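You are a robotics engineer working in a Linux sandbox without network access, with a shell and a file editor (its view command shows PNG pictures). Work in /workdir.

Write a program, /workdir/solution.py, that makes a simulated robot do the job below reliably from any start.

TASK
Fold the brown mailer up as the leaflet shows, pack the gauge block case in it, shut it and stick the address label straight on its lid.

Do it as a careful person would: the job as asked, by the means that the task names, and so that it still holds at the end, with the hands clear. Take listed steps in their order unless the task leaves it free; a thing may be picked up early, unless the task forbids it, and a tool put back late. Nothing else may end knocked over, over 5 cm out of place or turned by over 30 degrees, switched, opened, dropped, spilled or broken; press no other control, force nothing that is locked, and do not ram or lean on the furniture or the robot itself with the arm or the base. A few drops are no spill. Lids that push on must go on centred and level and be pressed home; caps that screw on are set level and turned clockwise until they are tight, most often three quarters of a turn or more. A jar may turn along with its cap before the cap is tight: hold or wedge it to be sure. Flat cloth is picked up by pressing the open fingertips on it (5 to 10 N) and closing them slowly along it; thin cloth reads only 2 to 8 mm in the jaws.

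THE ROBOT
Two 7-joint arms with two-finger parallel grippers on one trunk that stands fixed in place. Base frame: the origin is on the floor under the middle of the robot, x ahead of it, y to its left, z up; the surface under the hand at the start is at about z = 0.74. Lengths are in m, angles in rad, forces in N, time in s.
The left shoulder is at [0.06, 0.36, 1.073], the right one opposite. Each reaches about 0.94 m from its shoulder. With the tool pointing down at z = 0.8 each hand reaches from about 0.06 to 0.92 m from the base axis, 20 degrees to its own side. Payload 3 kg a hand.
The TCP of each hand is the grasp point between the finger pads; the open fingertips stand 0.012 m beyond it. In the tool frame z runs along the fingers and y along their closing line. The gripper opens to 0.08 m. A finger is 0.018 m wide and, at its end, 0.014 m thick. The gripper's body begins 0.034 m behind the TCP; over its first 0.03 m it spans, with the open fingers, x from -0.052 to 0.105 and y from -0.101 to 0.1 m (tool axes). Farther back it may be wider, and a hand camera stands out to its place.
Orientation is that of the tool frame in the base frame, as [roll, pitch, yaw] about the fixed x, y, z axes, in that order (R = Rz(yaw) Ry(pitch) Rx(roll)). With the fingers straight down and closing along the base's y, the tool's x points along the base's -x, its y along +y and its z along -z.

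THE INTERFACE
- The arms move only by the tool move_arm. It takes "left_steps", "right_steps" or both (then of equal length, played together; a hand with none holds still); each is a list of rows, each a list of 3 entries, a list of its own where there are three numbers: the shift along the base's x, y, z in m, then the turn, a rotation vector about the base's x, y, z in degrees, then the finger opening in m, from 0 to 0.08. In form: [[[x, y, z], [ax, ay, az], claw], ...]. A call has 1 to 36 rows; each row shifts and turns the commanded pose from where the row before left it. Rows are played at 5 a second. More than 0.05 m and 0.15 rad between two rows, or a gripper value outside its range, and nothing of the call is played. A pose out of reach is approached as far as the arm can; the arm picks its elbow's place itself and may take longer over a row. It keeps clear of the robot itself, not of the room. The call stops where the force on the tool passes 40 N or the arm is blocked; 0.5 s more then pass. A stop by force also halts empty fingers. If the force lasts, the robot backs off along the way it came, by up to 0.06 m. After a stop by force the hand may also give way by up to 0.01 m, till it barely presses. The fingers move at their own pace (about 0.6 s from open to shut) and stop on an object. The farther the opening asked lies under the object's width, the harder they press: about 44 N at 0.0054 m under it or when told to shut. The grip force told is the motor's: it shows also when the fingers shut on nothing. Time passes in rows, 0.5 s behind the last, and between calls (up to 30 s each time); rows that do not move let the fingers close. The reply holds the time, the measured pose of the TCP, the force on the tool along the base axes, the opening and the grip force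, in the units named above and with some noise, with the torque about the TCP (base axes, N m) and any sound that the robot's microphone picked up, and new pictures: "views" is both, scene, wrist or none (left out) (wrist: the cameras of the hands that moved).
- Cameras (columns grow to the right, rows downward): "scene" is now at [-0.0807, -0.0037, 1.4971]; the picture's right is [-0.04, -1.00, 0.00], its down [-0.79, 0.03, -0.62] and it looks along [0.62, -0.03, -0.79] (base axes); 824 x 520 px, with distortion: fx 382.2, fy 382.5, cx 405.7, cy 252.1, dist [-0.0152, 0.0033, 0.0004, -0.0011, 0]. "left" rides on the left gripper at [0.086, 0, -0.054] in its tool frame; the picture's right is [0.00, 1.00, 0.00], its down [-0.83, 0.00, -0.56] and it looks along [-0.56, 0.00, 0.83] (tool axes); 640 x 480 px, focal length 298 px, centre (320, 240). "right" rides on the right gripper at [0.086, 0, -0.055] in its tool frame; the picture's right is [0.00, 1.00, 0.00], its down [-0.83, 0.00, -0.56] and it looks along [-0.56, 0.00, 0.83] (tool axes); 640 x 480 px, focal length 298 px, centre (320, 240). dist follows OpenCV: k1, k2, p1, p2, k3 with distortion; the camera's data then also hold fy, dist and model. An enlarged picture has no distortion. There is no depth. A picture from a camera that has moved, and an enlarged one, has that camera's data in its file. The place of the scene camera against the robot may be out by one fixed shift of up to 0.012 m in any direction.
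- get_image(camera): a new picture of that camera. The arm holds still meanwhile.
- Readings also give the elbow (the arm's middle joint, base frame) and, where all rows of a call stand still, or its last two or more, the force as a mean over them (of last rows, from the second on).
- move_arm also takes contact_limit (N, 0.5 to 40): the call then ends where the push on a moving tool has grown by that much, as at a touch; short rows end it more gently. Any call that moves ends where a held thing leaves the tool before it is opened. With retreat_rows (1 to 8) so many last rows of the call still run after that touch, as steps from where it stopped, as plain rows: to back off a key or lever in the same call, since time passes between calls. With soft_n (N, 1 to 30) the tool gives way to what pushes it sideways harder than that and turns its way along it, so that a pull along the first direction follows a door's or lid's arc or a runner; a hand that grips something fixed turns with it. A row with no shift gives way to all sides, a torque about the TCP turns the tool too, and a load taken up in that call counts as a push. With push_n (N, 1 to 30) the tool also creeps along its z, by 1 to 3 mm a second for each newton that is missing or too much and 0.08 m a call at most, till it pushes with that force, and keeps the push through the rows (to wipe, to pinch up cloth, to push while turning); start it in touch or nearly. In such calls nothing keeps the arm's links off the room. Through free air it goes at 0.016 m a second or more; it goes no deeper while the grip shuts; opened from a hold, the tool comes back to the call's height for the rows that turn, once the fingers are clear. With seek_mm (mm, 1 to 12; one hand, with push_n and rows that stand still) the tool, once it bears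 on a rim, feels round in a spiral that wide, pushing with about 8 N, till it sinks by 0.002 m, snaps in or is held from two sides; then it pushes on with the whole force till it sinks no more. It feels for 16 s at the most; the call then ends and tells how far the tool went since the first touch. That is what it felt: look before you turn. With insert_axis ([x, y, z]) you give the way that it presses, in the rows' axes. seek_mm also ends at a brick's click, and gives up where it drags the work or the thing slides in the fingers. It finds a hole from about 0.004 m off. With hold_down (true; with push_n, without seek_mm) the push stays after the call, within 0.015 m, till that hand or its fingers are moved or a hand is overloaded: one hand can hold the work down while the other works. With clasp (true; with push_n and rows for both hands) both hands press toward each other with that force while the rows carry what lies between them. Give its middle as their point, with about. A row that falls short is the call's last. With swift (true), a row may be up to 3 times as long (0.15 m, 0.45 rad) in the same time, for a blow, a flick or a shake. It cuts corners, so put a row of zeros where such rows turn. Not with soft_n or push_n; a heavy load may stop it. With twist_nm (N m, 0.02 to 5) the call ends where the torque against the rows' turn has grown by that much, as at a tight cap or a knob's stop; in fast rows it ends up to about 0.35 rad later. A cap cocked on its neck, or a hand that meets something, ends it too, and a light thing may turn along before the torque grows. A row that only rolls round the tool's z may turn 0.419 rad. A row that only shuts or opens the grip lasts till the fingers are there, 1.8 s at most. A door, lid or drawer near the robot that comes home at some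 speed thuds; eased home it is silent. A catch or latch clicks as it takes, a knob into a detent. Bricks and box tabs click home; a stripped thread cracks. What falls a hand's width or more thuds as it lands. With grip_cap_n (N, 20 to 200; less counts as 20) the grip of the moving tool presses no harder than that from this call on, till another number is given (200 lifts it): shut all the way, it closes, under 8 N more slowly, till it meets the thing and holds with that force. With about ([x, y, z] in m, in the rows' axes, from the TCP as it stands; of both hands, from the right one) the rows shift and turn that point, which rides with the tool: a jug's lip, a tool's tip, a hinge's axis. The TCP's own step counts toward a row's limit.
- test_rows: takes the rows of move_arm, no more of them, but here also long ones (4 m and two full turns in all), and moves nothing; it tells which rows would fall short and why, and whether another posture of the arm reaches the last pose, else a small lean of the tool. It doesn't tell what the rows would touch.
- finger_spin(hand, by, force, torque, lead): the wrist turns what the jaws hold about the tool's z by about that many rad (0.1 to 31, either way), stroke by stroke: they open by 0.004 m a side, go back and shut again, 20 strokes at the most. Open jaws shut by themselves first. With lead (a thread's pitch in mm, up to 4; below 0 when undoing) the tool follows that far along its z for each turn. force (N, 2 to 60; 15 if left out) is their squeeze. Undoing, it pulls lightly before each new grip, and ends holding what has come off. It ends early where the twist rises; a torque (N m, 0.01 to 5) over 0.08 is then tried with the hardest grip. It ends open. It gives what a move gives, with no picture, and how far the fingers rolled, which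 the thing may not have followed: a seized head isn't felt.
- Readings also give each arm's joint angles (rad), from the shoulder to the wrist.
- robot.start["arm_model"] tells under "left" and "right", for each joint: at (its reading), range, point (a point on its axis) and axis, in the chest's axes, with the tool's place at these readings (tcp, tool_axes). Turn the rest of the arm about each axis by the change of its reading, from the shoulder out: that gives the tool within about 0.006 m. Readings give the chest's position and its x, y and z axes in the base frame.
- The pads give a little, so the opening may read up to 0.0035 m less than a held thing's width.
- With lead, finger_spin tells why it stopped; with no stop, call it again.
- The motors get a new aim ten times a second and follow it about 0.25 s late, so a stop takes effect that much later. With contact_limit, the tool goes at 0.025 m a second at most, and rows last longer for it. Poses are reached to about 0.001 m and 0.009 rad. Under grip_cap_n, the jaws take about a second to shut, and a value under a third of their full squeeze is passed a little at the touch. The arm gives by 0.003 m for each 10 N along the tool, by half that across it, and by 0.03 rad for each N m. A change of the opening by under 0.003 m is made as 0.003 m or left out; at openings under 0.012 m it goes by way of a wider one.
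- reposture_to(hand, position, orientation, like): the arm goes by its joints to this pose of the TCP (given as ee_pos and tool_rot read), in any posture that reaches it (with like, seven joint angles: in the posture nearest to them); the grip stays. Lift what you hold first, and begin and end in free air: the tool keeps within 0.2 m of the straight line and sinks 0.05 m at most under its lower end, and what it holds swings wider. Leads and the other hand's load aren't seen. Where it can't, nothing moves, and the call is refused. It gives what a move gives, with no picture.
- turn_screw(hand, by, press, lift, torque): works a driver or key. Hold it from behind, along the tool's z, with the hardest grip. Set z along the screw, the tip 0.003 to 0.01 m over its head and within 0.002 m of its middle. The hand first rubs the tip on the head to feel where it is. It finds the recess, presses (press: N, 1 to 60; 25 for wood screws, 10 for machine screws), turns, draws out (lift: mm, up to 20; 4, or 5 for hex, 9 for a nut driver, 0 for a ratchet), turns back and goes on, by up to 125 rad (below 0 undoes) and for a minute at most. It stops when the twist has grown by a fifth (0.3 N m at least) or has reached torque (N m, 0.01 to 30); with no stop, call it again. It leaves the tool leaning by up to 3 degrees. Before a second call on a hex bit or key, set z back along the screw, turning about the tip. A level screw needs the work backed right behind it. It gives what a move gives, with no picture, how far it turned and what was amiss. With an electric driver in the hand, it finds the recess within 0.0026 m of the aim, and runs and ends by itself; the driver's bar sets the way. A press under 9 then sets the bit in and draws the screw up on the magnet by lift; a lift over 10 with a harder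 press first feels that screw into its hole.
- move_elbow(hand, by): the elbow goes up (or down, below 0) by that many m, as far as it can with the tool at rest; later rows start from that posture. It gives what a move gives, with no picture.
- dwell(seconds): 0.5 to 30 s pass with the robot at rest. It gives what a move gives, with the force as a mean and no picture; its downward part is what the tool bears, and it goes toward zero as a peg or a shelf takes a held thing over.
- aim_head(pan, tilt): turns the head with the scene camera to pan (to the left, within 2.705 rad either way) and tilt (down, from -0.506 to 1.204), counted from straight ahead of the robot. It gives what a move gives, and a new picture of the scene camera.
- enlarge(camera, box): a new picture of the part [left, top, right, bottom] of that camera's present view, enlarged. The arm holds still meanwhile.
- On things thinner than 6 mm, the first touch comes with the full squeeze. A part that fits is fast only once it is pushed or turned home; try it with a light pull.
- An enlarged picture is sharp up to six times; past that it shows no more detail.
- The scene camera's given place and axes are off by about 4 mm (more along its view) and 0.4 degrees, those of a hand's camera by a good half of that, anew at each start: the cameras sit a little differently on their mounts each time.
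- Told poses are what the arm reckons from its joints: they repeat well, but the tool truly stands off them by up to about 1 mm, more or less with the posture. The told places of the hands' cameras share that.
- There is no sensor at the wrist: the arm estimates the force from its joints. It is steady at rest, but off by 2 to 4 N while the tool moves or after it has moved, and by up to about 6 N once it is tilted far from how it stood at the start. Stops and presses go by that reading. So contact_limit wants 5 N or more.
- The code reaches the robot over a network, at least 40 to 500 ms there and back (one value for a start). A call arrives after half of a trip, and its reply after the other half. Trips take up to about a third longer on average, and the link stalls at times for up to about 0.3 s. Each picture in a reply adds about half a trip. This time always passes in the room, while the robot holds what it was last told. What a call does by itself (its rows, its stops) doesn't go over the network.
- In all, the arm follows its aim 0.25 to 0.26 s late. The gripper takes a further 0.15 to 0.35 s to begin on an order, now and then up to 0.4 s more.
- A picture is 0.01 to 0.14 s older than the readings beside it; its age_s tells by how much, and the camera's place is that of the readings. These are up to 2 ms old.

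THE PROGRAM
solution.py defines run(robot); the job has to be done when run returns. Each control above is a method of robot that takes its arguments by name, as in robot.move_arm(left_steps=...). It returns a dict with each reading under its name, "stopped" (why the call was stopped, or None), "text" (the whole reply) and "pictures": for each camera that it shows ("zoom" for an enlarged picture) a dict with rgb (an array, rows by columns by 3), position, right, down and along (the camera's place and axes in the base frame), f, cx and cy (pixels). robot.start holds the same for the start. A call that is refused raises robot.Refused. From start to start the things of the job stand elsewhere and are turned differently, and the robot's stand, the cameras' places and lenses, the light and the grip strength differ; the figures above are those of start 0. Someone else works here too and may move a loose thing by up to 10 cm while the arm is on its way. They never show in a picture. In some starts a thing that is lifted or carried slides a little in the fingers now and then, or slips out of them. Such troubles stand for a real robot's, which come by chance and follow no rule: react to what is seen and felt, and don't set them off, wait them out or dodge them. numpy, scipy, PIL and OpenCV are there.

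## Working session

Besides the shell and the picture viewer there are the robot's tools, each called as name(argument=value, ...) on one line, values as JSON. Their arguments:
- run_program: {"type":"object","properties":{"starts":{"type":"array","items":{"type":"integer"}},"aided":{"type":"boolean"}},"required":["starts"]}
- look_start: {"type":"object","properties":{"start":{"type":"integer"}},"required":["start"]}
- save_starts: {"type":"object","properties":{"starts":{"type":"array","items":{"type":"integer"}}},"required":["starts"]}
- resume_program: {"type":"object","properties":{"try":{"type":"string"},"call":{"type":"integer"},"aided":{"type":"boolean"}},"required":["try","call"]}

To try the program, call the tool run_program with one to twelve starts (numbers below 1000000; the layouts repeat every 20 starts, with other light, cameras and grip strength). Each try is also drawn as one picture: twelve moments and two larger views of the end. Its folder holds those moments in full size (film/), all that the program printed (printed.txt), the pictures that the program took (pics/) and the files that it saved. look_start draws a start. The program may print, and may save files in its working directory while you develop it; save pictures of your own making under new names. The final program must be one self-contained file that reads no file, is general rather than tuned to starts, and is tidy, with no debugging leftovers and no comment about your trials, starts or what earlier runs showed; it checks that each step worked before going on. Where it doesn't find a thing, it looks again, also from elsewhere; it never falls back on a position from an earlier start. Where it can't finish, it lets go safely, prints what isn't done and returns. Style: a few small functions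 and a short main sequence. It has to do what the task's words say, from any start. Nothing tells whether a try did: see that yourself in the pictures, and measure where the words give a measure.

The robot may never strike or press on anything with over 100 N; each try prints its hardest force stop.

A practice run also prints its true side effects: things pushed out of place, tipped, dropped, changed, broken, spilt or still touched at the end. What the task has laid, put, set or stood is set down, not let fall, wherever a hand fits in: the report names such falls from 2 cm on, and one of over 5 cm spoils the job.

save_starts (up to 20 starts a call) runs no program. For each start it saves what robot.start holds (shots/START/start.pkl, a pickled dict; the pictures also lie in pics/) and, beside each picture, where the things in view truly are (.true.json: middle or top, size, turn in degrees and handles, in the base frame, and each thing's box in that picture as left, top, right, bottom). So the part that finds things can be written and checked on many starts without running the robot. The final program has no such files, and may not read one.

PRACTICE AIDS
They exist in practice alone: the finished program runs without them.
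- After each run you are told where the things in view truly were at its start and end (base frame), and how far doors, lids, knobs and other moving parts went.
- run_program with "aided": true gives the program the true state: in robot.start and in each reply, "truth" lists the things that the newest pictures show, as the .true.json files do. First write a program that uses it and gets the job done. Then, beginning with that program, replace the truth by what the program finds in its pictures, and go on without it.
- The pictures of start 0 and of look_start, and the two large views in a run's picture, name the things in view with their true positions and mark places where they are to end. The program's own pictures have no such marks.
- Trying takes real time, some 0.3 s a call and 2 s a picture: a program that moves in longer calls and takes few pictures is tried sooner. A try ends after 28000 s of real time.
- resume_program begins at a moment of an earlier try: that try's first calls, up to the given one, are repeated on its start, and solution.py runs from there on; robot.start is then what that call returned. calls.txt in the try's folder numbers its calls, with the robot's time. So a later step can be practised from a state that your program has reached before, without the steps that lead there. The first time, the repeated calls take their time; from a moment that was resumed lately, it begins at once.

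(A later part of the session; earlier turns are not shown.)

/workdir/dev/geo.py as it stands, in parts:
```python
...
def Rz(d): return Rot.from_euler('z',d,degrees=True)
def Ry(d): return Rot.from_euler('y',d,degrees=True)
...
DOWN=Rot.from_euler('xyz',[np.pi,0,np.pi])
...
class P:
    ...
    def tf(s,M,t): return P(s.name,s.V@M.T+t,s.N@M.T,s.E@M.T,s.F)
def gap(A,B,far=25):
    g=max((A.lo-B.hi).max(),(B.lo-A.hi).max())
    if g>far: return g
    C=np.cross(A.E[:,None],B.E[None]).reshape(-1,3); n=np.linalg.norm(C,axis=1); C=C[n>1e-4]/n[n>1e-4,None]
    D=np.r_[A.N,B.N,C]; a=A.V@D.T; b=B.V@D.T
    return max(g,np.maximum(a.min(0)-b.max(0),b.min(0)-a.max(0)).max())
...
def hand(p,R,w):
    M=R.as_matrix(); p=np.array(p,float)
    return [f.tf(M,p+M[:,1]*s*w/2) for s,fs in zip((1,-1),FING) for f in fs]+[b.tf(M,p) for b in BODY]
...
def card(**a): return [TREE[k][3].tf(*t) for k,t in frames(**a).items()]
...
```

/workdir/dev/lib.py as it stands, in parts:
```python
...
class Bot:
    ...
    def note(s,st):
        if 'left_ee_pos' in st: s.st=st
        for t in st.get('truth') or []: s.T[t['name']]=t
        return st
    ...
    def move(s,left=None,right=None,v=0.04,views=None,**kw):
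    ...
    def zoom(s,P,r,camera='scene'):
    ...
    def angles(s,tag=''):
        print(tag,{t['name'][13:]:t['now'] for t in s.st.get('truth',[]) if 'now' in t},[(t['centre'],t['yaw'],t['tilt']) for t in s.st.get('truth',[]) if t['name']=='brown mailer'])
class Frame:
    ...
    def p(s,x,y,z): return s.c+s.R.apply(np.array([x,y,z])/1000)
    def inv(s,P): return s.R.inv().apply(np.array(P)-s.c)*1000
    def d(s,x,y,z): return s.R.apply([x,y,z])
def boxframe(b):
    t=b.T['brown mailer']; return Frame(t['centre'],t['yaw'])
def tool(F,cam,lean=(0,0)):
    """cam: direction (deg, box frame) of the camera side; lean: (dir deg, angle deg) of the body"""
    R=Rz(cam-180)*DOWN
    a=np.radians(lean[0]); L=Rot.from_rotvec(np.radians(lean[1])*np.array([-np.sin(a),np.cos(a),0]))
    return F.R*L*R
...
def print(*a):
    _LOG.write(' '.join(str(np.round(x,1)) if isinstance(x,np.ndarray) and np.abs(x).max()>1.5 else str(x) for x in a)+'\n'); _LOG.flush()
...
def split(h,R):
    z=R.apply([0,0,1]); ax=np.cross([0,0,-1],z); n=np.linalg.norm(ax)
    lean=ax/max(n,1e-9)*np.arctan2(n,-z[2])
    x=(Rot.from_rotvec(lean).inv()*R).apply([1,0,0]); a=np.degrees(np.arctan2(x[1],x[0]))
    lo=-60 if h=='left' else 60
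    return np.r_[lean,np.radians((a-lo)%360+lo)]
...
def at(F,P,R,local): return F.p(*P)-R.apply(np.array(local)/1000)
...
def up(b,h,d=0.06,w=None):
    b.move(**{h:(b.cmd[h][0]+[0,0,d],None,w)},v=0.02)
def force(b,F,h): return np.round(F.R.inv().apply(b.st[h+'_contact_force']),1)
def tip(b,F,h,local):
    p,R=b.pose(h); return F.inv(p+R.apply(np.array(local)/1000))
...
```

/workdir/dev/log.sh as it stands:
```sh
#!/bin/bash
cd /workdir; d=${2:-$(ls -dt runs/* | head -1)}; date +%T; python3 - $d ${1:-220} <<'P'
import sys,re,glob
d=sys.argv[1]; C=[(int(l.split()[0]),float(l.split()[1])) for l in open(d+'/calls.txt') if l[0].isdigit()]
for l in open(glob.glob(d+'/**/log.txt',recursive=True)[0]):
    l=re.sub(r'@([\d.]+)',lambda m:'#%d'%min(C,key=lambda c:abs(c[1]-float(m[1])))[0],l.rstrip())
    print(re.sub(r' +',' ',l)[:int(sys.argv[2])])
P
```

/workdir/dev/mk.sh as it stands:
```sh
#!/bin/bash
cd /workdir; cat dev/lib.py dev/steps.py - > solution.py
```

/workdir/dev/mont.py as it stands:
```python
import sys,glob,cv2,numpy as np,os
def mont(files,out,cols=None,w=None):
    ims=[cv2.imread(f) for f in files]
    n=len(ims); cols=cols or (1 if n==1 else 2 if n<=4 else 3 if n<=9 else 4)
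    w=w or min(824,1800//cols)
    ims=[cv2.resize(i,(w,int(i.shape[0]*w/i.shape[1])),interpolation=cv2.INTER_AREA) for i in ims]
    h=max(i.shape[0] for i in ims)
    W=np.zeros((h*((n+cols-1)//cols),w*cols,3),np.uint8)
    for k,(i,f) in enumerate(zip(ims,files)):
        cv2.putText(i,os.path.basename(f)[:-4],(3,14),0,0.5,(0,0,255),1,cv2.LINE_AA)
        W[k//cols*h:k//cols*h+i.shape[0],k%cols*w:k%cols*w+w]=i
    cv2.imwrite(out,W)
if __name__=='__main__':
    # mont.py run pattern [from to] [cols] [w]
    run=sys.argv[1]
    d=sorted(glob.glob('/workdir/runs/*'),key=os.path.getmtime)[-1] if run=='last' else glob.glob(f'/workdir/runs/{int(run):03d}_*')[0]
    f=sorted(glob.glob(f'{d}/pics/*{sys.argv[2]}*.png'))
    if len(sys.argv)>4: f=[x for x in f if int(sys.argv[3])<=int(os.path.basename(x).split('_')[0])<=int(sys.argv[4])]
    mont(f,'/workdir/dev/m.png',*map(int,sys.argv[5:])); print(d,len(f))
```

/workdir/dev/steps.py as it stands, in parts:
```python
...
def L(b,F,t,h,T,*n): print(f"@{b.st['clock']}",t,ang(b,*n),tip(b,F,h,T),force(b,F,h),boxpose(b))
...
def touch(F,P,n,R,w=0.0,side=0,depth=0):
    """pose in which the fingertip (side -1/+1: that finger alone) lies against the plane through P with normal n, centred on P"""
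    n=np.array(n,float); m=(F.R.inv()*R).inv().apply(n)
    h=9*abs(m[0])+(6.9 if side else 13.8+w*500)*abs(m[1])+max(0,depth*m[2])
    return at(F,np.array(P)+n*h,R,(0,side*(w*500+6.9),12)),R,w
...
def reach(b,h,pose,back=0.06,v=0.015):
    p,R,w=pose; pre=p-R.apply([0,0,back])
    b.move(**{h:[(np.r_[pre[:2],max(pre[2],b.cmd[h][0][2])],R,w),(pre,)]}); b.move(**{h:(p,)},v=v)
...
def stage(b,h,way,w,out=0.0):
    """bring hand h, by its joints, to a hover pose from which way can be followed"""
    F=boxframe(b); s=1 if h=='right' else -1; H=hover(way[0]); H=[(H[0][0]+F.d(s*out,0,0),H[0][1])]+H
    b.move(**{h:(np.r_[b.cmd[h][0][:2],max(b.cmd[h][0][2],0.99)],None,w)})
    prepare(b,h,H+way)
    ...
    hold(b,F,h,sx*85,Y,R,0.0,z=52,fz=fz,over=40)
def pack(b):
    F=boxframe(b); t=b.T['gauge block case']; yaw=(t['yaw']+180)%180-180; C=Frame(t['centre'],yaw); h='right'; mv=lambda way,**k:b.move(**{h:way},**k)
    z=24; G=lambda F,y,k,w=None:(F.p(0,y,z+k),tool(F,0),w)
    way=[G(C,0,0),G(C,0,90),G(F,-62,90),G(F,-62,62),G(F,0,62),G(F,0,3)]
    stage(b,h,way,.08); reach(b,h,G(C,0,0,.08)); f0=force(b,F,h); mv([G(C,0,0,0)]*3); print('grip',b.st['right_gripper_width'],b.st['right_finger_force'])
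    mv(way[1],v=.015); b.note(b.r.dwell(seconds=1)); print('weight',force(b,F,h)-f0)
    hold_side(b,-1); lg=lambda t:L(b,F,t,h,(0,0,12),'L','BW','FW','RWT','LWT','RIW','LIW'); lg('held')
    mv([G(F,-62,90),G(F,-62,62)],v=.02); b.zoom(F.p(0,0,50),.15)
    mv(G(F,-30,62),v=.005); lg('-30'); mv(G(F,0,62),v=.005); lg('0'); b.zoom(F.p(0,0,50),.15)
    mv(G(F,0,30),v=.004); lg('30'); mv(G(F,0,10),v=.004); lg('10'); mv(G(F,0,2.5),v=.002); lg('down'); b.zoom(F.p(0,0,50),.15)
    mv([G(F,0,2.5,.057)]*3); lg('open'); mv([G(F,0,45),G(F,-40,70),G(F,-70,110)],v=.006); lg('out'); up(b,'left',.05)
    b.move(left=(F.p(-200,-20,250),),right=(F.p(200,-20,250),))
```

resume_program(try="059_start0", call=281, aided=true)

```text
start 0: the program crashed; ended at 625 s after 21 calls; force stops 1, the hardest at 55 N; side effects: mailer right dust is still touched; gauge case is still touched; mailer flap is still touched; mailer left dust is still touched; picture: runs/060_start0/film.png
truly, at the start (base frame, m): brown mailer middle [0.465, -0.039, 0.741], turned -104.0 degrees; gauge block case middle [0.558, -0.265, 0.752], turned -106.0 degrees; brown mailer inside top [0.469, -0.04, 0.743], turned -104.0 degrees; address label middle [0.559, 0.198, 0.815], turned -59.0 degrees; label feeder middle [0.596, 0.221, 0.777], turned -59.0 degrees; brown mailer left inner wall middle [0.506, 0.124, 0.741], turned to 0.0 degrees (shut 90.0, open 0.0); brown mailer right wall top middle [0.43, -0.176, 0.741], turned to 0.0 degrees (shut 90.0, open 0.0); brown mailer right inner wall middle [0.424, -0.202, 0.741], turned to 0.0 degrees (shut 90.0, open 0.0); brown mailer right back ear middle [0.512, -0.162, 0.741], turned to 0.0 degrees (shut 90.0, open 0.0); brown mailer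 left wall top middle [0.499, 0.097, 0.741], turned to 0.0 degrees (shut 90.0, open 0.0); brown mailer right outer wall middle [0.437, -0.149, 0.741], turned to -0.0 degrees (shut 90.0, open 0.0); brown mailer left outer wall middle [0.492, 0.07, 0.741], turned to -0.0 degrees (shut 90.0, open 0.0); small round plug gauge middle [0.48, -0.407, 0.786], turned -90.0 degrees; brown mailer right lid wing middle [0.591, -0.169, 0.741], turned to 0.0 degrees (shut 90.0, open 0.0); brown mailer left back ear middle [0.564, 0.046, 0.741], turned to 0.0 degrees (shut 90.0, open 0.0); brown mailer right front ear middle [0.365, -0.125, 0.741], turned to -0.0 degrees (shut 90.0, open 0.0)
truly, at the end (base frame, m): brown mailer middle [0.457, -0.017, 0.742], turned -91.0 degrees; gauge block case middle [0.441, -0.098, 0.85], turned -97.0 degrees; brown mailer inside top [0.461, -0.017, 0.743], turned -91.0 degrees; address label middle [0.506, 0.189, 0.741], turned -58.0 degrees; brown mailer left wall top middle [0.458, 0.068, 0.79], turned to 92.5 degrees (shut 90.0, open 0.0); brown mailer left front ear middle [0.428, 0.069, 0.765], turned to 89.4 degrees (shut 90.0, open 0.0); brown mailer left inner wall middle [0.458, 0.065, 0.766], turned to 86.6 degrees (shut 90.0, open 0.0); brown mailer left outer wall middle [0.458, 0.072, 0.766], turned to 89.4 degrees (shut 90.0, open 0.0); brown mailer right lid wing middle [0.492, -0.093, 0.843], turned to 93.9 degrees (shut 90.0, open 0.0); brown mailer left lid wing middle [0.493, 0.058, 0.843], turned to 94.7 degrees (shut 90.0, open 0.0); brown mailer right wall top middle [0.456, -0.102, 0.791], turned to 88.5 degrees (shut 90.0, open 0.0); brown mailer front wall middle [0.405, -0.016, 0.766], turned to 89.7 degrees (shut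 90.0, open 0.0); brown mailer right inner wall middle [0.456, -0.098, 0.767], turned to 90.7 degrees (shut 90.0, open 0.0); brown mailer right outer wall middle [0.456, -0.105, 0.766], turned to 89.4 degrees (shut 90.0, open 0.0); brown mailer right front ear middle [0.426, -0.102, 0.765], turned to 89.4 degrees (shut 90.0, open 0.0); brown mailer lid middle [0.51, -0.017, 0.842], turned to 0.5 degrees (shut 90.0, open 0.0)
truly, parts that move: brown mailer left inner wall turns from 90 (shut) to 0 (open) degrees: 0 at the start, 0 to 93.3 on the way, 86.6 at the end; brown mailer right wall top turns from 90 (shut) to 0 (open) degrees: 0 at the start, 0 to 88.8 on the way, 88.5 at the end; brown mailer right inner wall turns from 90 (shut) to 0 (open) degrees: 0 at the start, 0 to 90.7 on the way, 90.7 at the end; brown mailer right back ear turns from 90 (shut) to 0 (open) degrees: 0 at the start, 0 to 0 on the way, 0 at the end; brown mailer left wall top turns from 90 (shut) to 0 (open) degrees: 0 at the start, 0 to 92.6 on the way, 92.5 at the end; brown mailer right outer wall turns from 90 (shut) to 0 (open) degrees: -0 at the start, -0 to 89.4 on the way, 89.4 at the end; brown mailer left outer wall turns from 90 (shut) to 0 (open) degrees: -0 at the start, -0 to 90.5 on the way, 89.4 at the end; brown mailer right lid wing turns from 90 (shut) to 0 (open) degrees: 0 at the start, 0 to 157.2 on the way, 93.9 at the end
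Traceback (most recent call last):
  File "solution.py", line 440, in run
    b.note(b.r.get_image(camera='scene')); b.zoom(np.array([.55,-.29,.76]),.1); z(); pack(b); z(); L(b,boxframe(b),'end','left',(0,0,0))
                                                                                     ~~~~^^^
  File "solution.py", line 433, in pack
    mv([G(F,-62,90),G(F,-62,62)],v=.02); b.zoom(F.p(0,0,50),.15)
    ~~^^^^^^^^^^^^^^^^^^^^^^^^^^^^^^^^^
  File "solution.py", line 427, in <lambda>
    F=boxframe(b); t=b.T['gauge block case']; yaw=(t['yaw']+180)%180-180; C=Frame(t['centre'],yaw); h='right'; mv=lambda way,**k:b.move(**{h:way},**k)
                                                                                                                                 ~~~~~~^^^^^^^^^^^^^^^
  File "solution.py", line 52, in move
    if s.strict and 'held thing' not in st['stopped']: raise SystemError('stopped')
                                                       ^^^^^^^^^^^^^^^^^^^^^^^^^^^^
SystemError: stopped
```

```bash
cd /workdir; dev/log.sh; python3 dev/mont.py last zoom
```

```text
16:12:59
 BW=90 FW=90 LLW=91 LWT=86 L=-0 RFE=89 RIW=91 RLW=93 ROW=89 RWT=89 TF=1 ([0.459, -0.028, 0.741], -90.0, 0)
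plan right [-1.39, 1.0, 1.71, 2.26, -1.04, 1.31, -0.57] [1.89, 2.66, 1.63, 1.68] [-0.52, 1.16, 1.15, 2.17, -1.43, 1.01, -0.04]
grip 0.052 43.9
weight [-1.5 -1. -6.5]
plan left [-1.26, 1.17, 1.76, 2.55, -1.07, 0.97, -0.34] [1.61, 2.44, 2.24, 1.64] [-0.84, 1.18, 1.18, 2.42, -1.54, 0.64, -0.1]
hold [-1.8 1.5 1.9] [ 0.6 1.1 21.4] [-0.9 -1.1 -9.6]
#300 held L=-0.3 BW=89.9 FW=89.7 RWT=None LWT=87.3 RIW=None LIW=93.3 [267.4 92.8 101.9] [-2.2 2.2 -4.2] ([0.459, -0.028, 0.742], -90.0, 0)
 >> stops so far: 1, the hardest at 55 N
STOPPED stopped in row 14 (right hand): the force on the tool passed its limit at 55 N (the readin
 >> stops so far: 1, the hardest at 55 N
/workdir/runs/060_start0 2
```

```bash
cd /workdir; python3 - <<'E'
s=open('dev/steps.py').read()
s=s.replace("mv([G(F,-62,90),G(F,-62,62)],v=.02)","mv([(F.p(200,-62,z+90),tool(F,0)),G(F,-62,90),G(F,-62,62)],v=.02)")
open('dev/steps.py','w').write(s)
E
dev/mk.sh <<'E'
def run(robot):
    b=Bot(robot); z=lambda:(b.zoom(np.array([.46,-.03,.82]),0.17),b.angles())
    b.note(b.r.get_image(camera='scene')); b.zoom(np.array([.55,-.29,.76]),.1); z(); pack(b); z(); L(b,boxframe(b),'end','left',(0,0,0))
E
```

```text
(no output)
```

resume_program(try="059_start0", call=281, aided=true)

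```text
start 0: the program crashed; ended at 629 s after 23 calls; force stops 1, the hardest at 45 N; side effects: mailer left roll is still touched; gauge case is still touched; picture: runs/061_start0/film.png
truly, at the start (base frame, m): brown mailer middle [0.465, -0.039, 0.741], turned -104.0 degrees; gauge block case middle [0.558, -0.265, 0.752], turned -106.0 degrees; brown mailer inside top [0.469, -0.04, 0.743], turned -104.0 degrees; address label middle [0.559, 0.198, 0.815], turned -59.0 degrees; label feeder middle [0.596, 0.221, 0.777], turned -59.0 degrees; brown mailer left inner wall middle [0.506, 0.124, 0.741], turned to 0.0 degrees (shut 90.0, open 0.0); brown mailer right wall top middle [0.43, -0.176, 0.741], turned to 0.0 degrees (shut 90.0, open 0.0); brown mailer right inner wall middle [0.424, -0.202, 0.741], turned to 0.0 degrees (shut 90.0, open 0.0); brown mailer right back ear middle [0.512, -0.162, 0.741], turned to 0.0 degrees (shut 90.0, open 0.0); brown mailer left wall top middle [0.499, 0.097, 0.741], turned to 0.0 degrees (shut 90.0, open 0.0); brown mailer right outer wall middle [0.437, -0.149, 0.741], turned to -0.0 degrees (shut 90.0, open 0.0); brown mailer left outer wall middle [0.492, 0.07, 0.741], turned to -0.0 degrees (shut 90.0, open 0.0); small round plug gauge middle [0.48, -0.407, 0.786], turned -90.0 degrees; brown mailer right lid wing middle [0.591, -0.169, 0.741], turned to 0.0 degrees (shut 90.0, open 0.0); brown mailer left back ear middle [0.564, 0.046, 0.741], turned to 0.0 degrees (shut 90.0, open 0.0); brown mailer right front ear middle [0.365, -0.125, 0.741], turned to -0.0 degrees (shut 90.0, open 0.0)
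truly, at the end (base frame, m): brown mailer middle [0.473, -0.024, 0.741], turned -88.0 degrees; gauge block case middle [0.426, -0.024, 0.815], turned -85.0 degrees; brown mailer inside top [0.477, -0.024, 0.743], turned -88.0 degrees; address label middle [0.506, 0.189, 0.741], turned -58.0 degrees; brown mailer left wall top middle [0.469, 0.061, 0.791], turned to 85.9 degrees (shut 90.0, open 0.0); brown mailer left inner wall middle [0.47, 0.057, 0.767], turned to 93.3 degrees (shut 90.0, open 0.0); brown mailer left outer wall middle [0.469, 0.065, 0.766], turned to 89.4 degrees (shut 90.0, open 0.0); brown mailer front wall middle [0.42, -0.026, 0.766], turned to 89.7 degrees (shut 90.0, open 0.0); brown mailer left back ear middle [0.499, 0.062, 0.765], turned to 89.4 degrees (shut 90.0, open 0.0); brown mailer left lid wing middle [0.506, 0.054, 0.843], turned to 91.1 degrees (shut 90.0, open 0.0); brown mailer lid middle [0.527, -0.022, 0.841], turned to -1.2 degrees (shut 90.0, open 0.0); brown mailer right wall top middle [0.476, -0.109, 0.791], turned to 88.5 degrees (shut 90.0, open 0.0); brown mailer right front ear middle [0.446, -0.11, 0.765], turned to 89.4 degrees (shut 90.0, open 0.0); brown mailer right inner wall middle [0.476, -0.105, 0.767], turned to 90.6 degrees (shut 90.0, open 0.0); brown mailer right lid wing middle [0.512, -0.099, 0.843], turned to 92.6 degrees (shut 90.0, open 0.0); brown mailer back wall middle [0.525, -0.022, 0.766], turned to 89.8 degrees (shut 90.0, open 0.0)
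truly, parts that move: brown mailer left inner wall turns from 90 (shut) to 0 (open) degrees: 0 at the start, 0 to 93.4 on the way, 93.3 at the end; brown mailer right wall top turns from 90 (shut) to 0 (open) degrees: 0 at the start, 0 to 88.6 on the way, 88.5 at the end; brown mailer right inner wall turns from 90 (shut) to 0 (open) degrees: 0 at the start, 0 to 90.6 on the way, 90.6 at the end; brown mailer right back ear turns from 90 (shut) to 0 (open) degrees: 0 at the start, 0 to 0 on the way, 0 at the end; brown mailer left wall top turns from 90 (shut) to 0 (open) degrees: 0 at the start, 0 to 87.4 on the way, 85.9 at the end; brown mailer right outer wall turns from 90 (shut) to 0 (open) degrees: -0 at the start, -0 to 89.4 on the way, 89.4 at the end; brown mailer left outer wall turns from 90 (shut) to 0 (open) degrees: -0 at the start, -0 to 90.5 on the way, 89.4 at the end; brown mailer right lid wing turns from 90 (shut) to 0 (open) degrees: 0 at the start, 0 to 92.6 on the way, 92.6 at the end
Traceback (most recent call last):
  File "solution.py", line 440, in run
    b.note(b.r.get_image(camera='scene')); b.zoom(np.array([.55,-.29,.76]),.1); z(); pack(b); z(); L(b,boxframe(b),'end','left',(0,0,0))
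                                                                                     ~~~~^^^
  File "solution.py", line 434, in pack
    mv(G(F,-30,62),v=.005); lg('-30'); mv(G(F,0,62),v=.005); lg('0'); b.zoom(F.p(0,0,50),.15)
                                       ~~^^^^^^^^^^^^^^^^^^
  File "solution.py", line 427, in <lambda>
    F=boxframe(b); t=b.T['gauge block case']; yaw=(t['yaw']+180)%180-180; C=Frame(t['centre'],yaw); h='right'; mv=lambda way,**k:b.move(**{h:way},**k)
                                                                                                                                 ~~~~~~^^^^^^^^^^^^^^^
  File "solution.py", line 52, in move
    if s.strict and 'held thing' not in st['stopped']: raise SystemError('stopped')
                                                       ^^^^^^^^^^^^^^^^^^^^^^^^^^^^
SystemError: stopped
```

```bash
cd /workdir; dev/log.sh; python3 dev/mont.py last zoom
```

```text
16:15:20
 BW=90 FW=90 LLW=91 LWT=86 L=-0 RFE=89 RIW=91 RLW=93 ROW=89 RWT=89 TF=1 ([0.459, -0.028, 0.741], -90.0, 0)
plan right [-1.39, 1.0, 1.71, 2.26, -1.04, 1.31, -0.57] [1.89, 2.66, 1.63, 1.68] [-0.52, 1.16, 1.15, 2.17, -1.43, 1.01, -0.04]
grip 0.052 43.9
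weight [-1.5 -1.3 -6.5]
plan left [-1.26, 1.17, 1.76, 2.55, -1.07, 0.97, -0.34] [1.61, 2.44, 2.24, 1.64] [-0.84, 1.18, 1.18, 2.42, -1.54, 0.64, -0.1]
hold [-0.2 -1.2 1.4] [-1.2 -1. 22.9] [-0.1 -0.1 -9.3]
#299 held L=-0.3 BW=89.9 FW=89.7 RWT=None LWT=85.8 RIW=None LIW=93.3 [267.2 92.7 101.5] [-2.4 1.4 -3.3] ([0.459, -0.028, 0.741], -90.0, 0)
OFF right [-0.0116 0.0019 0. ] 4.0 []
#302 -30 L=-0.3 BW=None FW=89.7 RWT=88.5 LWT=87.4 RIW=90.6 LIW=93.1 [ -2. -41.2 74. ] [ 2.6 -28.9 1.1] ([0.467, -0.027, 0.743], -89.0, 1)
 >> stops so far: 1, the hardest at 45 N
STOPPED stopped in row 4 (right hand): the force on the tool passed its limit at 45 N (the reading
 >> stops so far: 1, the hardest at 45 N
/workdir/runs/061_start0 3
```

```bash
cd /workdir; ls runs/061_start0/film; python3 - <<'E'
import sys; sys.path.insert(0,'dev')
from mont import mont
import glob
f=sorted(glob.glob('runs/061_start0/film/*.png'))[-2:]+sorted(glob.glob('runs/061_start0/pics/*zoom.png'))[-1:]
mont(f,'dev/m.png',3,600)
E
grep -h -o "brown mailer [a-z ]* turns from [^:]*: [^;]*" runs/*/printed.txt | head; grep -h -o " [A-Z]*=-[1-9][0-9]*\.[0-9]" runs/*/log.txt | sort | uniq -c | sort -t= -k2 -n | head -20
```

```text
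00_592s.png
01_592s.png
02_593s.png
03_593s.png
04_593s.png
05_594s.png
06_594s.png
07_626s.png
08_626s.png
09_626s.png
10_629s.png
11_629s.png
      1  LFE=-30.4
      1  LBE=-27.1
      1  LBE=-26.0
      1  LBE=-13.8
      1  LBE=-13.5
      1  LBE=-12.1
      1  LBE=-11.4
      1  LBE=-4.3
      1  LBE=-4.1
      2  L=-1.8
      6  LIW=-1.6
     10  LWT=-1.6
      1  L=-1.5
      1  LWT=-1.5
      5  LIW=-1.5
      1  L=-1.2
     10  LIW=-1.2
      1  L=-1.1
      4  L=-1.0
```

View /workdir/dev/m.png

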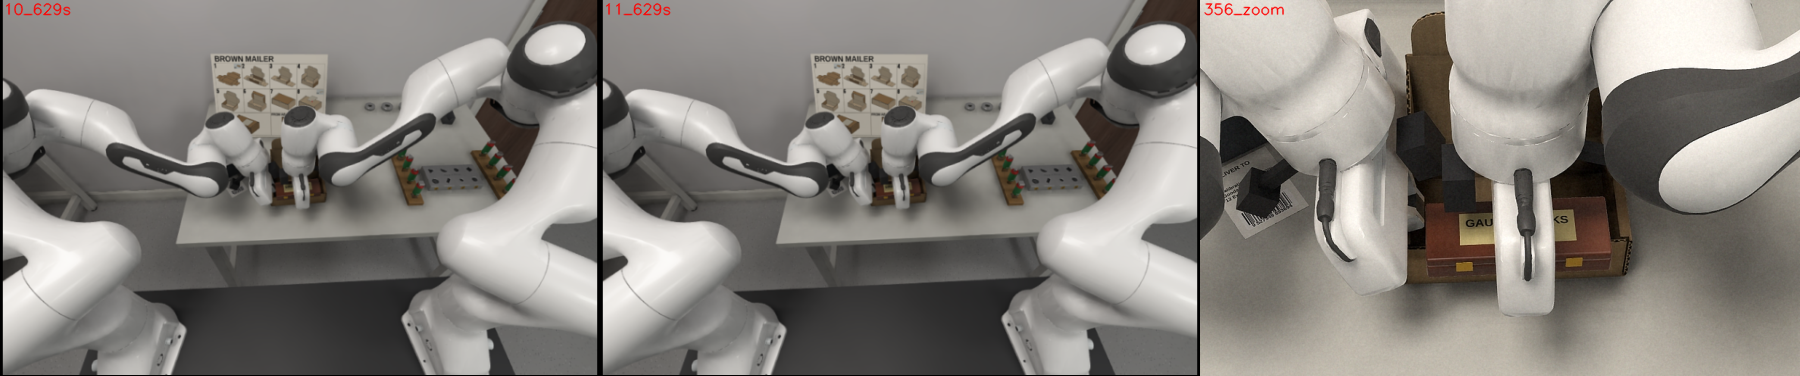

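```bash
cd /workdir; cat > dev/packopt.py <<'E'
import sys; sys.path.insert(0,'/workdir/dev')
from geo import *
from scipy.optimize import minimize
import warnings; warnings.simplefilter('ignore')
W=float(sys.argv[1]); rng=np.random.default_rng(int(sys.argv[2]))
def bx(n,x,y,z): return P(n,list(itertools.product(x,y,z)))
C=card(FW=90,BW=90,RLW=W,LLW=W)
ENV=[bx('FW',(-89,89),(-54,-51.1),(-50,50.5)),bx('BWL',(-78,78),(51.1,54),(-50,197)),bx('R',(79.9,89.5),(-54,54),(-50,52)),bx('Lf',(-89.5,-79.9),(-54,54),(-50,52))]+[c for c in C if c.name in('RLW','LLW')]
CASE=bx('case',(-67.5,67.5),(-26,26),(-12,12))
def scene(u,cam,w=55):
    Rc=Rot.from_euler('xyz',u[3:6],degrees=True); c=u[:3]
    Rh=Ry(u[8])*Rz(cam-180)*DOWN; tipc=np.array([u[6],0,u[7]]); p=c+Rc.apply(tipc-Rh.apply([0,0,12]))
    return CASE.tf(Rc.as_matrix(),c),hand(p,Rc*Rh,w),Rh,tipc
def cons(u,cam):
    case,H,Rh,tipc=scene(u,cam)
    g=[gap(case,e)-2 for e in ENV]+[min(gap(h,e) for h in H)-2 for e in ENV]+[case.lo[2]-2.8,min(h.lo[2] for h in H)-4]
    H0=hand(tipc-Rh.apply([0,0,12]),Rh,52); g+=[min(h.lo[2] for h in H0)+10,min(gap(CASE,h) for h in H0[4:])-2]
    pad=tipc-Rh.apply([0,0,6]); g+=[62-abs(pad[0]),9-pad[2]]
    g+=list(78-np.abs(case.V[:,0]))+list(49-np.abs(case.V[:,1]))
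    return np.array(g)
res=[]
for k in range(14):
    cam=0
    u=np.array([0,0,45,rng.uniform(0,45),rng.uniform(-25,0),rng.uniform(-20,20),rng.uniform(0,55),0,rng.uniform(-20,60)])
    r=minimize(lambda u:u[2],u,method='SLSQP',constraints=dict(type='ineq',fun=cons,args=(cam,)),options=dict(maxiter=40,eps=1e-3))
    if cons(r.x,cam).min()>-.5: res.append(r.x)
for u in sorted(res,key=lambda u:u[2])[:6]: print(W,np.round(u,0),round(scene(u,0)[0].lo[2],1))
E
(timeout 500 python3 dev/packopt.py 92 1 &  timeout 500 python3 dev/packopt.py 0 2; wait)
```

```text
0.0 [ -0.   7.  41.  34. -13.  -8.  60.   3.  15.] 2.8
0.0 [  1.   7.  41.  34. -13.  -8.  60.   3.  15.] 2.8
0.0 [ -1.   7.  41.  34. -13.  -8.  60.   3.  15.] 2.8
0.0 [  0.   7.  42.  34. -13.  -8.  60.   3.  16.] 2.8
0.0 [ -0.   4.  42.  34. -13.  -5.  61.   3.  10.] 2.8
0.0 [ -3. -11.  42.  32. -14.   9.  62.   3.  -4.] 2.8
92.0 [ -5.   7.  41.  34. -13.  -8.  60.   3.  15.] 2.8
92.0 [ -5.   7.  41.  34. -13.  -8.  60.   3.  15.] 2.8
92.0 [ -5.   7.  41.  34. -13.  -8.  60.   3.  15.] 2.8
92.0 [ -6.   9.  42.  34. -13. -10.  60.   3.  17.] 2.8
92.0 [ -2.   6.  42.  34. -13.  -7.  61.   3.  13.] 2.8
92.0 [ -2.   7.  42.  34. -13.  -9.  61.   3.  12.] 2.8
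```

```bash
cd /workdir; cat > dev/packopt2.py <<'E'
exec(open('/workdir/dev/packopt.py').read().split('res=[]')[0])
for s in map(float,sys.argv[3:]):
  res=[]
  for k in range(3):
    u=np.array([0,5,47,35,-15,rng.uniform(-10,5),s,0,rng.uniform(0,25)])
    r=minimize(lambda u:u[2],u,method='SLSQP',constraints=[dict(type='ineq',fun=cons,args=(0,)),dict(type='eq',fun=lambda u:[u[6]-s,u[7]-1])],options=dict(maxiter=40,eps=1e-3))
    if cons(r.x,0).min()>-.5: res.append(r.x)
  for u in sorted(res,key=lambda u:u[2])[:2]: print(s,np.round(u,1),round(scene(u,0)[0].lo[2],1))
E
(timeout 500 python3 dev/packopt2.py 92 1 0 20 &  timeout 500 python3 dev/packopt2.py 92 2 35 48; wait)
```

```text
0.0 [ -0.   -2.6  56.5  34.3 -15.2 -10.1   0.    1.   18.2] 15.1
0.0 [  0.   -2.6  56.5  34.6 -16.8 -11.2   0.    1.   20.1] 13.5
20.0 [  0.    0.   48.8  33.4 -20.1  21.5  20.    1.    1.9] 2.8
20.0 [  0.   -6.6  50.1  35.2 -20.9  14.   20.    1.   17.3] 2.8
35.0 [  0.    4.1  46.2  34.6 -17.1 -11.5  35.    1.   20.5] 2.8
35.0 [ -9.5   4.6  46.3  34.7 -17.2 -12.4  35.    1.   22.1] 2.8
48.0 [  0.    5.5  44.   34.2 -15.1 -10.   48.    1.   18. ] 2.8
48.0 [  0.    5.5  44.   34.2 -15.1 -10.   48.    1.   18. ] 2.8
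```

```bash
cd /workdir; python3 - <<'E'
s=open('dev/steps.py').read()
i=s.index('def pack(b)')
s=s[:i]+'''def pack(b):
    F=boxframe(b); t=b.T['gauge block case']; yaw=(t['yaw']+180)%180-180; C=Frame(t['centre'],yaw); h='right'; mv=lambda way,**k:b.move(**{h:way},**k)
    Rh=Ry(20.5)*Rz(-180)*DOWN; tcp=np.array([35,0,1])-Rh.apply([0,0,12])
    def G(F,c,e,w=None):
        Rc=Rot.from_euler('xyz',e,degrees=True); return F.p(*(c+Rc.apply(tcp))),F.R*Rc*Rh,w
    E=(34.6,-17.1,-11.5); O=(0,0,0)
    way=[G(C,(0,0,12),O),G(C,(0,0,60),O),G(F,(200,-62,110),O),G(F,(0,-62,110),E),G(F,(0,-10,90),E),G(F,(0,3,60),E),G(F,(0,4,46),E)]
    stage(b,h,way,.08); reach(b,h,way[0][:2]+(.08,)); f0=force(b,F,h); mv([(None,None,0)]*3); print('grip',b.st['right_gripper_width'],b.st['right_finger_force'])
    mv(way[1],v=.015); b.note(b.r.dwell(seconds=1)); print('weight',force(b,F,h)-f0,b.st['right_moment'])
    lg=lambda t:L(b,F,t,h,(0,0,12),'L','RLW','LLW')
    mv(way[2:5],v=.02); b.zoom(F.p(0,0,50),.15); lg('over')
    mv(way[5],v=.005); lg('60'); mv(way[6],v=.002); lg('down'); b.zoom(F.p(0,0,50),.15); print(b.T['gauge block case'])
    mv([(None,None,.058)]*4); lg('open'); mv([G(F,(0,-10,90),E),G(F,(0,-62,130),E)],v=.01); lg('out')
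    b.move(right=(F.p(200,-20,250),tool(F,0)))
'''
open('dev/steps.py','w').write(s)
E
dev/mk.sh <<'E'
def run(robot):
    b=Bot(robot); z=lambda:(b.zoom(np.array([.46,-.03,.82]),0.17),b.angles())
    b.note(b.r.get_image(camera='scene')); b.zoom(np.array([.55,-.29,.76]),.1); z(); pack(b); z(); L(b,boxframe(b),'end','left',(0,0,0))
E
```

```text
(no output)
```

resume_program(try="059_start0", call=281, aided=true)

```text
start 0: the program ran to its end; ended at 627 s after 20 calls; force stops 0; side effects: gauge block case was let fall 3 cm into its place; picture: runs/062_start0/film.png
truly, at the start (base frame, m): brown mailer middle [0.465, -0.039, 0.741], turned -104.0 degrees; gauge block case middle [0.558, -0.265, 0.752], turned -106.0 degrees; brown mailer inside top [0.469, -0.04, 0.743], turned -104.0 degrees; address label middle [0.559, 0.198, 0.815], turned -59.0 degrees; label feeder middle [0.596, 0.221, 0.777], turned -59.0 degrees; brown mailer left inner wall middle [0.506, 0.124, 0.741], turned to 0.0 degrees (shut 90.0, open 0.0); brown mailer right wall top middle [0.43, -0.176, 0.741], turned to 0.0 degrees (shut 90.0, open 0.0); brown mailer right inner wall middle [0.424, -0.202, 0.741], turned to 0.0 degrees (shut 90.0, open 0.0); brown mailer right back ear middle [0.512, -0.162, 0.741], turned to 0.0 degrees (shut 90.0, open 0.0); brown mailer left wall top middle [0.499, 0.097, 0.741], turned to 0.0 degrees (shut 90.0, open 0.0); brown mailer right outer wall middle [0.437, -0.149, 0.741], turned to -0.0 degrees (shut 90.0, open 0.0); brown mailer left outer wall middle [0.492, 0.07, 0.741], turned to -0.0 degrees (shut 90.0, open 0.0); small round plug gauge middle [0.48, -0.407, 0.786], turned -90.0 degrees; brown mailer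 right lid wing middle [0.591, -0.169, 0.741], turned to 0.0 degrees (shut 90.0, open 0.0); brown mailer left back ear middle [0.564, 0.046, 0.741], turned to 0.0 degrees (shut 90.0, open 0.0); brown mailer right front ear middle [0.365, -0.125, 0.741], turned to -0.0 degrees (shut 90.0, open 0.0)
truly, at the end (base frame, m): brown mailer middle [0.458, -0.028, 0.741], turned -90.0 degrees; gauge block case middle [0.468, -0.027, 0.755], turned -95.0 degrees; brown mailer inside top [0.462, -0.028, 0.743], turned -90.0 degrees; address label middle [0.506, 0.189, 0.741], turned -58.0 degrees; brown mailer right lid wing middle [0.494, -0.104, 0.843], turned to 92.6 degrees (shut 90.0, open 0.0); brown mailer tuck flap middle [0.514, -0.028, 0.913], turned to 1.0 degrees (shut 90.0, open 0.0); brown mailer right wall top middle [0.458, -0.113, 0.791], turned to 88.5 degrees (shut 90.0, open 0.0); brown mailer left lid wing middle [0.495, 0.049, 0.843], turned to 91.1 degrees (shut 90.0, open 0.0); brown mailer right outer wall middle [0.458, -0.116, 0.766], turned to 89.4 degrees (shut 90.0, open 0.0); brown mailer right front ear middle [0.428, -0.113, 0.765], turned to 89.4 degrees (shut 90.0, open 0.0); brown mailer right inner wall middle [0.458, -0.109, 0.767], turned to 90.6 degrees (shut 90.0, open 0.0); brown mailer lid middle [0.512, -0.028, 0.841], turned to -1.5 degrees (shut 90.0, open 0.0); label feeder middle [0.595, 0.221, 0.777], turned -59.0 degrees; brown mailer left wall top middle [0.458, 0.057, 0.791], turned to 85.8 degrees (shut 90.0, open 0.0); small round plug gauge middle [0.48, -0.407, 0.786], turned -90.0 degrees; square plug gauge middle [0.424, -0.407, 0.786], turned -90.0 degrees
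truly, parts that move: brown mailer left inner wall turns from 90 (shut) to 0 (open) degrees: 0 at the start, 0 to 93.3 on the way, 93.3 at the end; brown mailer right wall top turns from 90 (shut) to 0 (open) degrees: 0 at the start, 0 to 88.6 on the way, 88.5 at the end; brown mailer right inner wall turns from 90 (shut) to 0 (open) degrees: 0 at the start, 0 to 90.6 on the way, 90.6 at the end; brown mailer right back ear turns from 90 (shut) to 0 (open) degrees: 0 at the start, 0 to 0 on the way, 0 at the end; brown mailer left wall top turns from 90 (shut) to 0 (open) degrees: 0 at the start, 0 to 85.8 on the way, 85.8 at the end; brown mailer right outer wall turns from 90 (shut) to 0 (open) degrees: -0 at the start, -0 to 89.4 on the way, 89.4 at the end; brown mailer left outer wall turns from 90 (shut) to 0 (open) degrees: -0 at the start, -0 to 89.4 on the way, 89.4 at the end; brown mailer right lid wing turns from 90 (shut) to 0 (open) degrees: 0 at the start, 0 to 92.6 on the way, 92.6 at the end
```

```bash
cd /workdir; dev/log.sh; python3 dev/mont.py last zoom
```

```text
16:20:53
 BW=90 FW=90 LLW=91 LWT=86 L=-0 RFE=89 RIW=91 RLW=93 ROW=89 RWT=89 TF=1 ([0.459, -0.028, 0.741], -90.0, 0)
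plan right [-1.66, 1.2, 1.71, 2.36, -0.95, 1.14, -0.8] [0.71, 1.77, 1.7, 1.21] [-0.61, 0.96, 1.23, 2.48, -2.05, 1.08, 0.49]
grip 0.052 43.9
weight [-1.9 -1.7 -7.2] [-0.25, 0.16, -0.03]
#293 over L=-0.3 RLW=92.6 LLW=91.1 [ 31.8 -16.6 100.2] [-1.9 -0.9 -2.7] ([0.459, -0.028, 0.741], -90.0, 0)
#295 60 L=-0.3 RLW=92.6 LLW=91.1 [32.2 -3.1 70.7] [-1.8 -0.7 -1.9] ([0.459, -0.028, 0.742], -90.0, 0)
#296 down L=-0.3 RLW=92.6 LLW=91.1 [31.6 -2.2 56.8] [-0.7 0.7 -1.5] ([0.459, -0.028, 0.742], -90.0, 0)
{'name': 'gauge block case', 'centre': [0.463, -0.025, 0.788], 'size': [0.135, 0.052, 0.024], 'yaw': -101.0, 'tilt': 38, 'foot_top_z': [0.744, 0.831]}
#298 open L=-1.5 RLW=92.6 LLW=91.1 [31.8 -2. 56.9] [-0.2 1.8 0. ] ([0.458, -0.028, 0.741], -90.0, 0)
#299 out L=-1.5 RLW=92.6 LLW=91.1 [ 31.7 -67.8 140.8] [-1.8 1.9 0.5] ([0.458, -0.028, 0.741], -90.0, 0)
 LLW=91 LWT=86 L=-2 RFE=89 RIW=91 RLW=93 ROW=89 RWT=88 TF=1 ([0.458, -0.028, 0.741], -90.0, 0)
#300 end [-235.5 14.1 275. ] [ 1.1 -0.4 1.8] ([0.458, -0.028, 0.741], -90.0, 0)
/workdir/runs/062_start0 5
```

```bash
cd /workdir; cat >> dev/steps.py <<'E'
def lid(Ld,r,x=0):
    a=np.radians(Ld); n=np.array([0,np.cos(a),np.sin(a)]); return np.array([x,52.5-r*np.sin(a),50.2+r*np.cos(a)])+1.4*n,n
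def tuck(Ld,T,r,x=0):
    p,n=lid(Ld,101.7,x); p=p-1.4*n; a=np.radians(Ld+T); n=np.array([0,np.cos(a),np.sin(a)]); return p+r*np.array([0,-np.sin(a),np.cos(a)])+1.4*n,n
def fold_tuck(b,top=128):
    F=boxframe(b); h='right'; mv=lambda way,**k:b.move(**{h:way},**k); TT=(0,0,12)
    def Q(T,d=None):
        R=tool(F,270,(270,np.interp(T,[50,128],[0,42]))); p,n=tuck(4*min(T/20,1),T,43.5,10); d=np.interp(T,[0,15,50,90],[4,6,4,1.5]) if d is None else d
        return at(F,p-1.4*n,R,(0,0,12-d+np.interp(T,[0,70],[.5,1.4]))),R,0
    stage(b,h,[Q(T) for T in range(0,top+1,8)],0); reach(b,h,Q(0,-4)); b.zoom(F.p(0,40,150),.1); mv(Q(0),v=.002)
    for a0,a1,d in((0,16,4),(16,28,3),(28,40,3),(40,64,4),(64,96,4),(96,top,4)):
        mv([Q(a) for a in range(a0+d,a1+1,d)]); L(b,F,a1,h,TT,'L','TF')
    b.note(b.r.dwell(seconds=5)); b.zoom(F.p(0,40,130),.1)
    mv([Q(a) for a in range(top-8,60,-8)]); up(b,h,.04); L(b,F,'rest',h,TT,'L','TF','RLW','LLW')
E
dev/mk.sh <<'E'
def run(robot):
    b=Bot(robot); z=lambda:(b.zoom(np.array([.46,-.03,.82]),0.17),b.angles())
    z(); fold_tuck(b); b.move(right=(boxframe(b).p(200,-20,250),)); z(); L(b,boxframe(b),'end','left',(0,0,0))
E
```

```text
(no output)
```

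resume_program(try="062_start0", call=300, aided=true)

```text
start 0: the program ran to its end; ended at 662 s after 20 calls; force stops 0; side effects: gauge block case was let fall 3 cm into its place; picture: runs/063_start0/film.png
truly, at the start (base frame, m): brown mailer middle [0.465, -0.039, 0.741], turned -104.0 degrees; gauge block case middle [0.558, -0.265, 0.752], turned -106.0 degrees; brown mailer inside top [0.469, -0.04, 0.743], turned -104.0 degrees; address label middle [0.559, 0.198, 0.815], turned -59.0 degrees; label feeder middle [0.596, 0.221, 0.777], turned -59.0 degrees; brown mailer left inner wall middle [0.506, 0.124, 0.741], turned to 0.0 degrees (shut 90.0, open 0.0); brown mailer right wall top middle [0.43, -0.176, 0.741], turned to 0.0 degrees (shut 90.0, open 0.0); brown mailer right inner wall middle [0.424, -0.202, 0.741], turned to 0.0 degrees (shut 90.0, open 0.0); brown mailer right back ear middle [0.512, -0.162, 0.741], turned to 0.0 degrees (shut 90.0, open 0.0); brown mailer left wall top middle [0.499, 0.097, 0.741], turned to 0.0 degrees (shut 90.0, open 0.0); brown mailer right outer wall middle [0.437, -0.149, 0.741], turned to -0.0 degrees (shut 90.0, open 0.0); brown mailer left outer wall middle [0.492, 0.07, 0.741], turned to -0.0 degrees (shut 90.0, open 0.0); small round plug gauge middle [0.48, -0.407, 0.786], turned -90.0 degrees; brown mailer right lid wing middle [0.591, -0.169, 0.741], turned to 0.0 degrees (shut 90.0, open 0.0); brown mailer left back ear middle [0.564, 0.046, 0.741], turned to 0.0 degrees (shut 90.0, open 0.0); brown mailer right front ear middle [0.365, -0.125, 0.741], turned to -0.0 degrees (shut 90.0, open 0.0)
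truly, at the end (base frame, m): brown mailer middle [0.458, -0.028, 0.741], turned -90.0 degrees; gauge block case middle [0.468, -0.027, 0.755], turned -95.0 degrees; brown mailer inside top [0.462, -0.028, 0.743], turned -90.0 degrees; address label middle [0.506, 0.189, 0.741], turned -58.0 degrees; brown mailer right lid wing middle [0.492, -0.104, 0.842], turned to 92.6 degrees (shut 90.0, open 0.0); brown mailer tuck flap middle [0.489, -0.028, 0.897], turned to 74.5 degrees (shut 90.0, open 0.0); brown mailer right wall top middle [0.458, -0.113, 0.791], turned to 88.5 degrees (shut 90.0, open 0.0); brown mailer left lid wing middle [0.493, 0.049, 0.842], turned to 91.1 degrees (shut 90.0, open 0.0); brown mailer right outer wall middle [0.458, -0.116, 0.766], turned to 89.4 degrees (shut 90.0, open 0.0); brown mailer right front ear middle [0.428, -0.113, 0.765], turned to 89.4 degrees (shut 90.0, open 0.0); brown mailer right inner wall middle [0.458, -0.109, 0.767], turned to 90.7 degrees (shut 90.0, open 0.0); brown mailer lid middle [0.51, -0.028, 0.841], turned to 1.2 degrees (shut 90.0, open 0.0); label feeder middle [0.595, 0.221, 0.777], turned -59.0 degrees; brown mailer left wall top middle [0.458, 0.058, 0.791], turned to 85.7 degrees (shut 90.0, open 0.0); square plug gauge middle [0.424, -0.407, 0.786], turned -90.0 degrees; small round plug gauge middle [0.48, -0.407, 0.786], turned -90.0 degrees
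truly, parts that move: brown mailer left inner wall turns from 90 (shut) to 0 (open) degrees: 0 at the start, 0 to 93.4 on the way, 93.4 at the end; brown mailer right wall top turns from 90 (shut) to 0 (open) degrees: 0 at the start, 0 to 88.6 on the way, 88.5 at the end; brown mailer right inner wall turns from 90 (shut) to 0 (open) degrees: 0 at the start, 0 to 90.7 on the way, 90.7 at the end; brown mailer right back ear turns from 90 (shut) to 0 (open) degrees: 0 at the start, 0 to 0 on the way, 0 at the end; brown mailer left wall top turns from 90 (shut) to 0 (open) degrees: 0 at the start, 0 to 85.8 on the way, 85.7 at the end; brown mailer right outer wall turns from 90 (shut) to 0 (open) degrees: -0 at the start, -0 to 89.4 on the way, 89.4 at the end; brown mailer left outer wall turns from 90 (shut) to 0 (open) degrees: -0 at the start, -0 to 89.4 on the way, 89.4 at the end; brown mailer right lid wing turns from 90 (shut) to 0 (open) degrees: 0 at the start, 0 to 92.6 on the way, 92.6 at the end
```

```bash
cd /workdir; dev/log.sh; python3 dev/mont.py last zoom
```

```text
16:24:52
 LLW=91 LWT=86 L=-2 RFE=89 RIW=91 RLW=93 ROW=89 RWT=88 TF=1 ([0.458, -0.028, 0.741], -90.0, 0)
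plan right [-0.7, 1.17, 1.7, 2.04, -1.15, 1.49, 1.35] [0.09, 2.57, 1.76, 1.85] [-0.66, 0.99, 1.4, 2.5, -2.08, 1.26, 2.05]
#309 16 L=6.3 TF=1.0 [ 9.4 32.8 194.2] [ 3.4 2.7 15.6] ([0.458, -0.028, 0.741], -90.0, 0)
#310 28 L=10.1 TF=2.9 [ 9.1 21.9 192.5] [ 5.2 0.7 20.7] ([0.458, -0.028, 0.741], -90.0, 0)
#311 40 L=10.7 TF=14.4 [ 9.3 13.8 190.1] [ 6. -1.6 24.2] ([0.458, -0.028, 0.741], -90.0, 0)
#312 64 L=3.3 TF=66.3 [ 9.2 4.6 168.6] [-0.1 1.7 5.5] ([0.458, -0.028, 0.741], -90.0, 0)
#313 96 L=3.5 TF=95.8 [ 8.9 1.2 145.6] [-2. 0.6 3.6] ([0.458, -0.027, 0.741], -90.0, 0)
#314 128 L=1.9 TF=126.8 [ 8.7 12.2 124. ] [-0.8 -0.5 4.7] ([0.458, -0.027, 0.741], -90.0, 0)
#318 rest L=1.2 TF=74.5 RLW=92.6 LLW=91.1 [ 9.4 4.8 207.2] [-1.7 -0.1 -0.8] ([0.458, -0.028, 0.741], -90.0, 0)
 LLW=91 LWT=86 L=1 RFE=89 RIW=91 RLW=93 ROW=89 RWT=88 TF=74 ([0.458, -0.028, 0.741], -90.0, 0)
#319 end [-234.9 14.4 274.9] [ 0.7 -0.3 1.3] ([0.458, -0.028, 0.741], -90.0, 0)
/workdir/runs/063_start0 4
```

```bash
cd /workdir; cat >> dev/steps.py <<'E'
def corner(F,P,n,R,w=0.0):
    m=(F.R.inv()*R).inv().apply(n); return at(F,P,R,(-9*np.sign(m[0]),-13.8*np.sign(m[1]),12)),R,w
def close(b):
    F=boxframe(b); TT=(0,0,12)
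    RL=tool(F,180,(180,28)); RR=tool(F,0,(315,36))
    A=lambda a,d=0:(at(F,lid(a,np.interp(a,[0,40],[94,82]),-22)[0]+d*lid(a,0)[1],RL,(9,-13.8,12)),RL,0)
    def B(a,T,d=0):
        p,n=tuck(a,T,27,22); return touch(F,p+d*n,n,RR)
    def lg(t): L(b,F,t,'left',TT,'L','TF','RLW','LLW'); print('     R',tip(b,F,'right',TT),force(b,F,'right'))
    stage(b,'left',[A(a) for a in range(0,91,10)],0,.05); stage(b,'right',[B(40,T) for T in (70,90,110)]+[B(75,104)],0,.08)
    reach(b,'left',A(0,6)); b.move(left=[A(a) for a in range(0,41,3)]); lg(40)
    reach(b,'right',B(39,70,4)); b.move(right=[B(39,T) for T in range(74,115,4)]); lg('tuck'); b.zoom(F.p(0,-20,70),.1)
    for a0,a1 in((39,60),(60,69),(69,75)):
        aa=np.arange(a0+1.5,a1+.1,1.5); b.move(left=[A(a) for a in aa],right=[B(a,np.interp(a,[60,68,75],[114,112,107])) for a in aa]); lg(a1); b.zoom(F.p(0,-20,70),.1)
    b.move(right=(b.cmd['right'][0]+F.d(.01,-.03,.01),),v=.01); lg('away')
    for a0,a1 in((75,84),(84,90),(90,93)):
        b.move(left=[A(a) for a in np.arange(a0+1,a1+.1,1)]); lg(a1)
    b.note(b.r.dwell(seconds=6)); b.zoom(F.p(0,-20,50),.1)
    b.move(left=[A(a) for a in range(92,80,-1)]); lg(81); b.move(left=[A(a) for a in range(78,45,-3)]); lg(48)
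E
dev/mk.sh <<'E'
def run(robot):
    b=Bot(robot); z=lambda:(b.zoom(np.array([.46,-.03,.82]),0.17),b.angles())
    z(); close(b); F=boxframe(b); b.move(right=(F.p(200,-20,250),),left=(F.p(-200,20,250),)); z(); L(b,boxframe(b),'end','left',(0,0,0))
E
```

```text
(no output)
```

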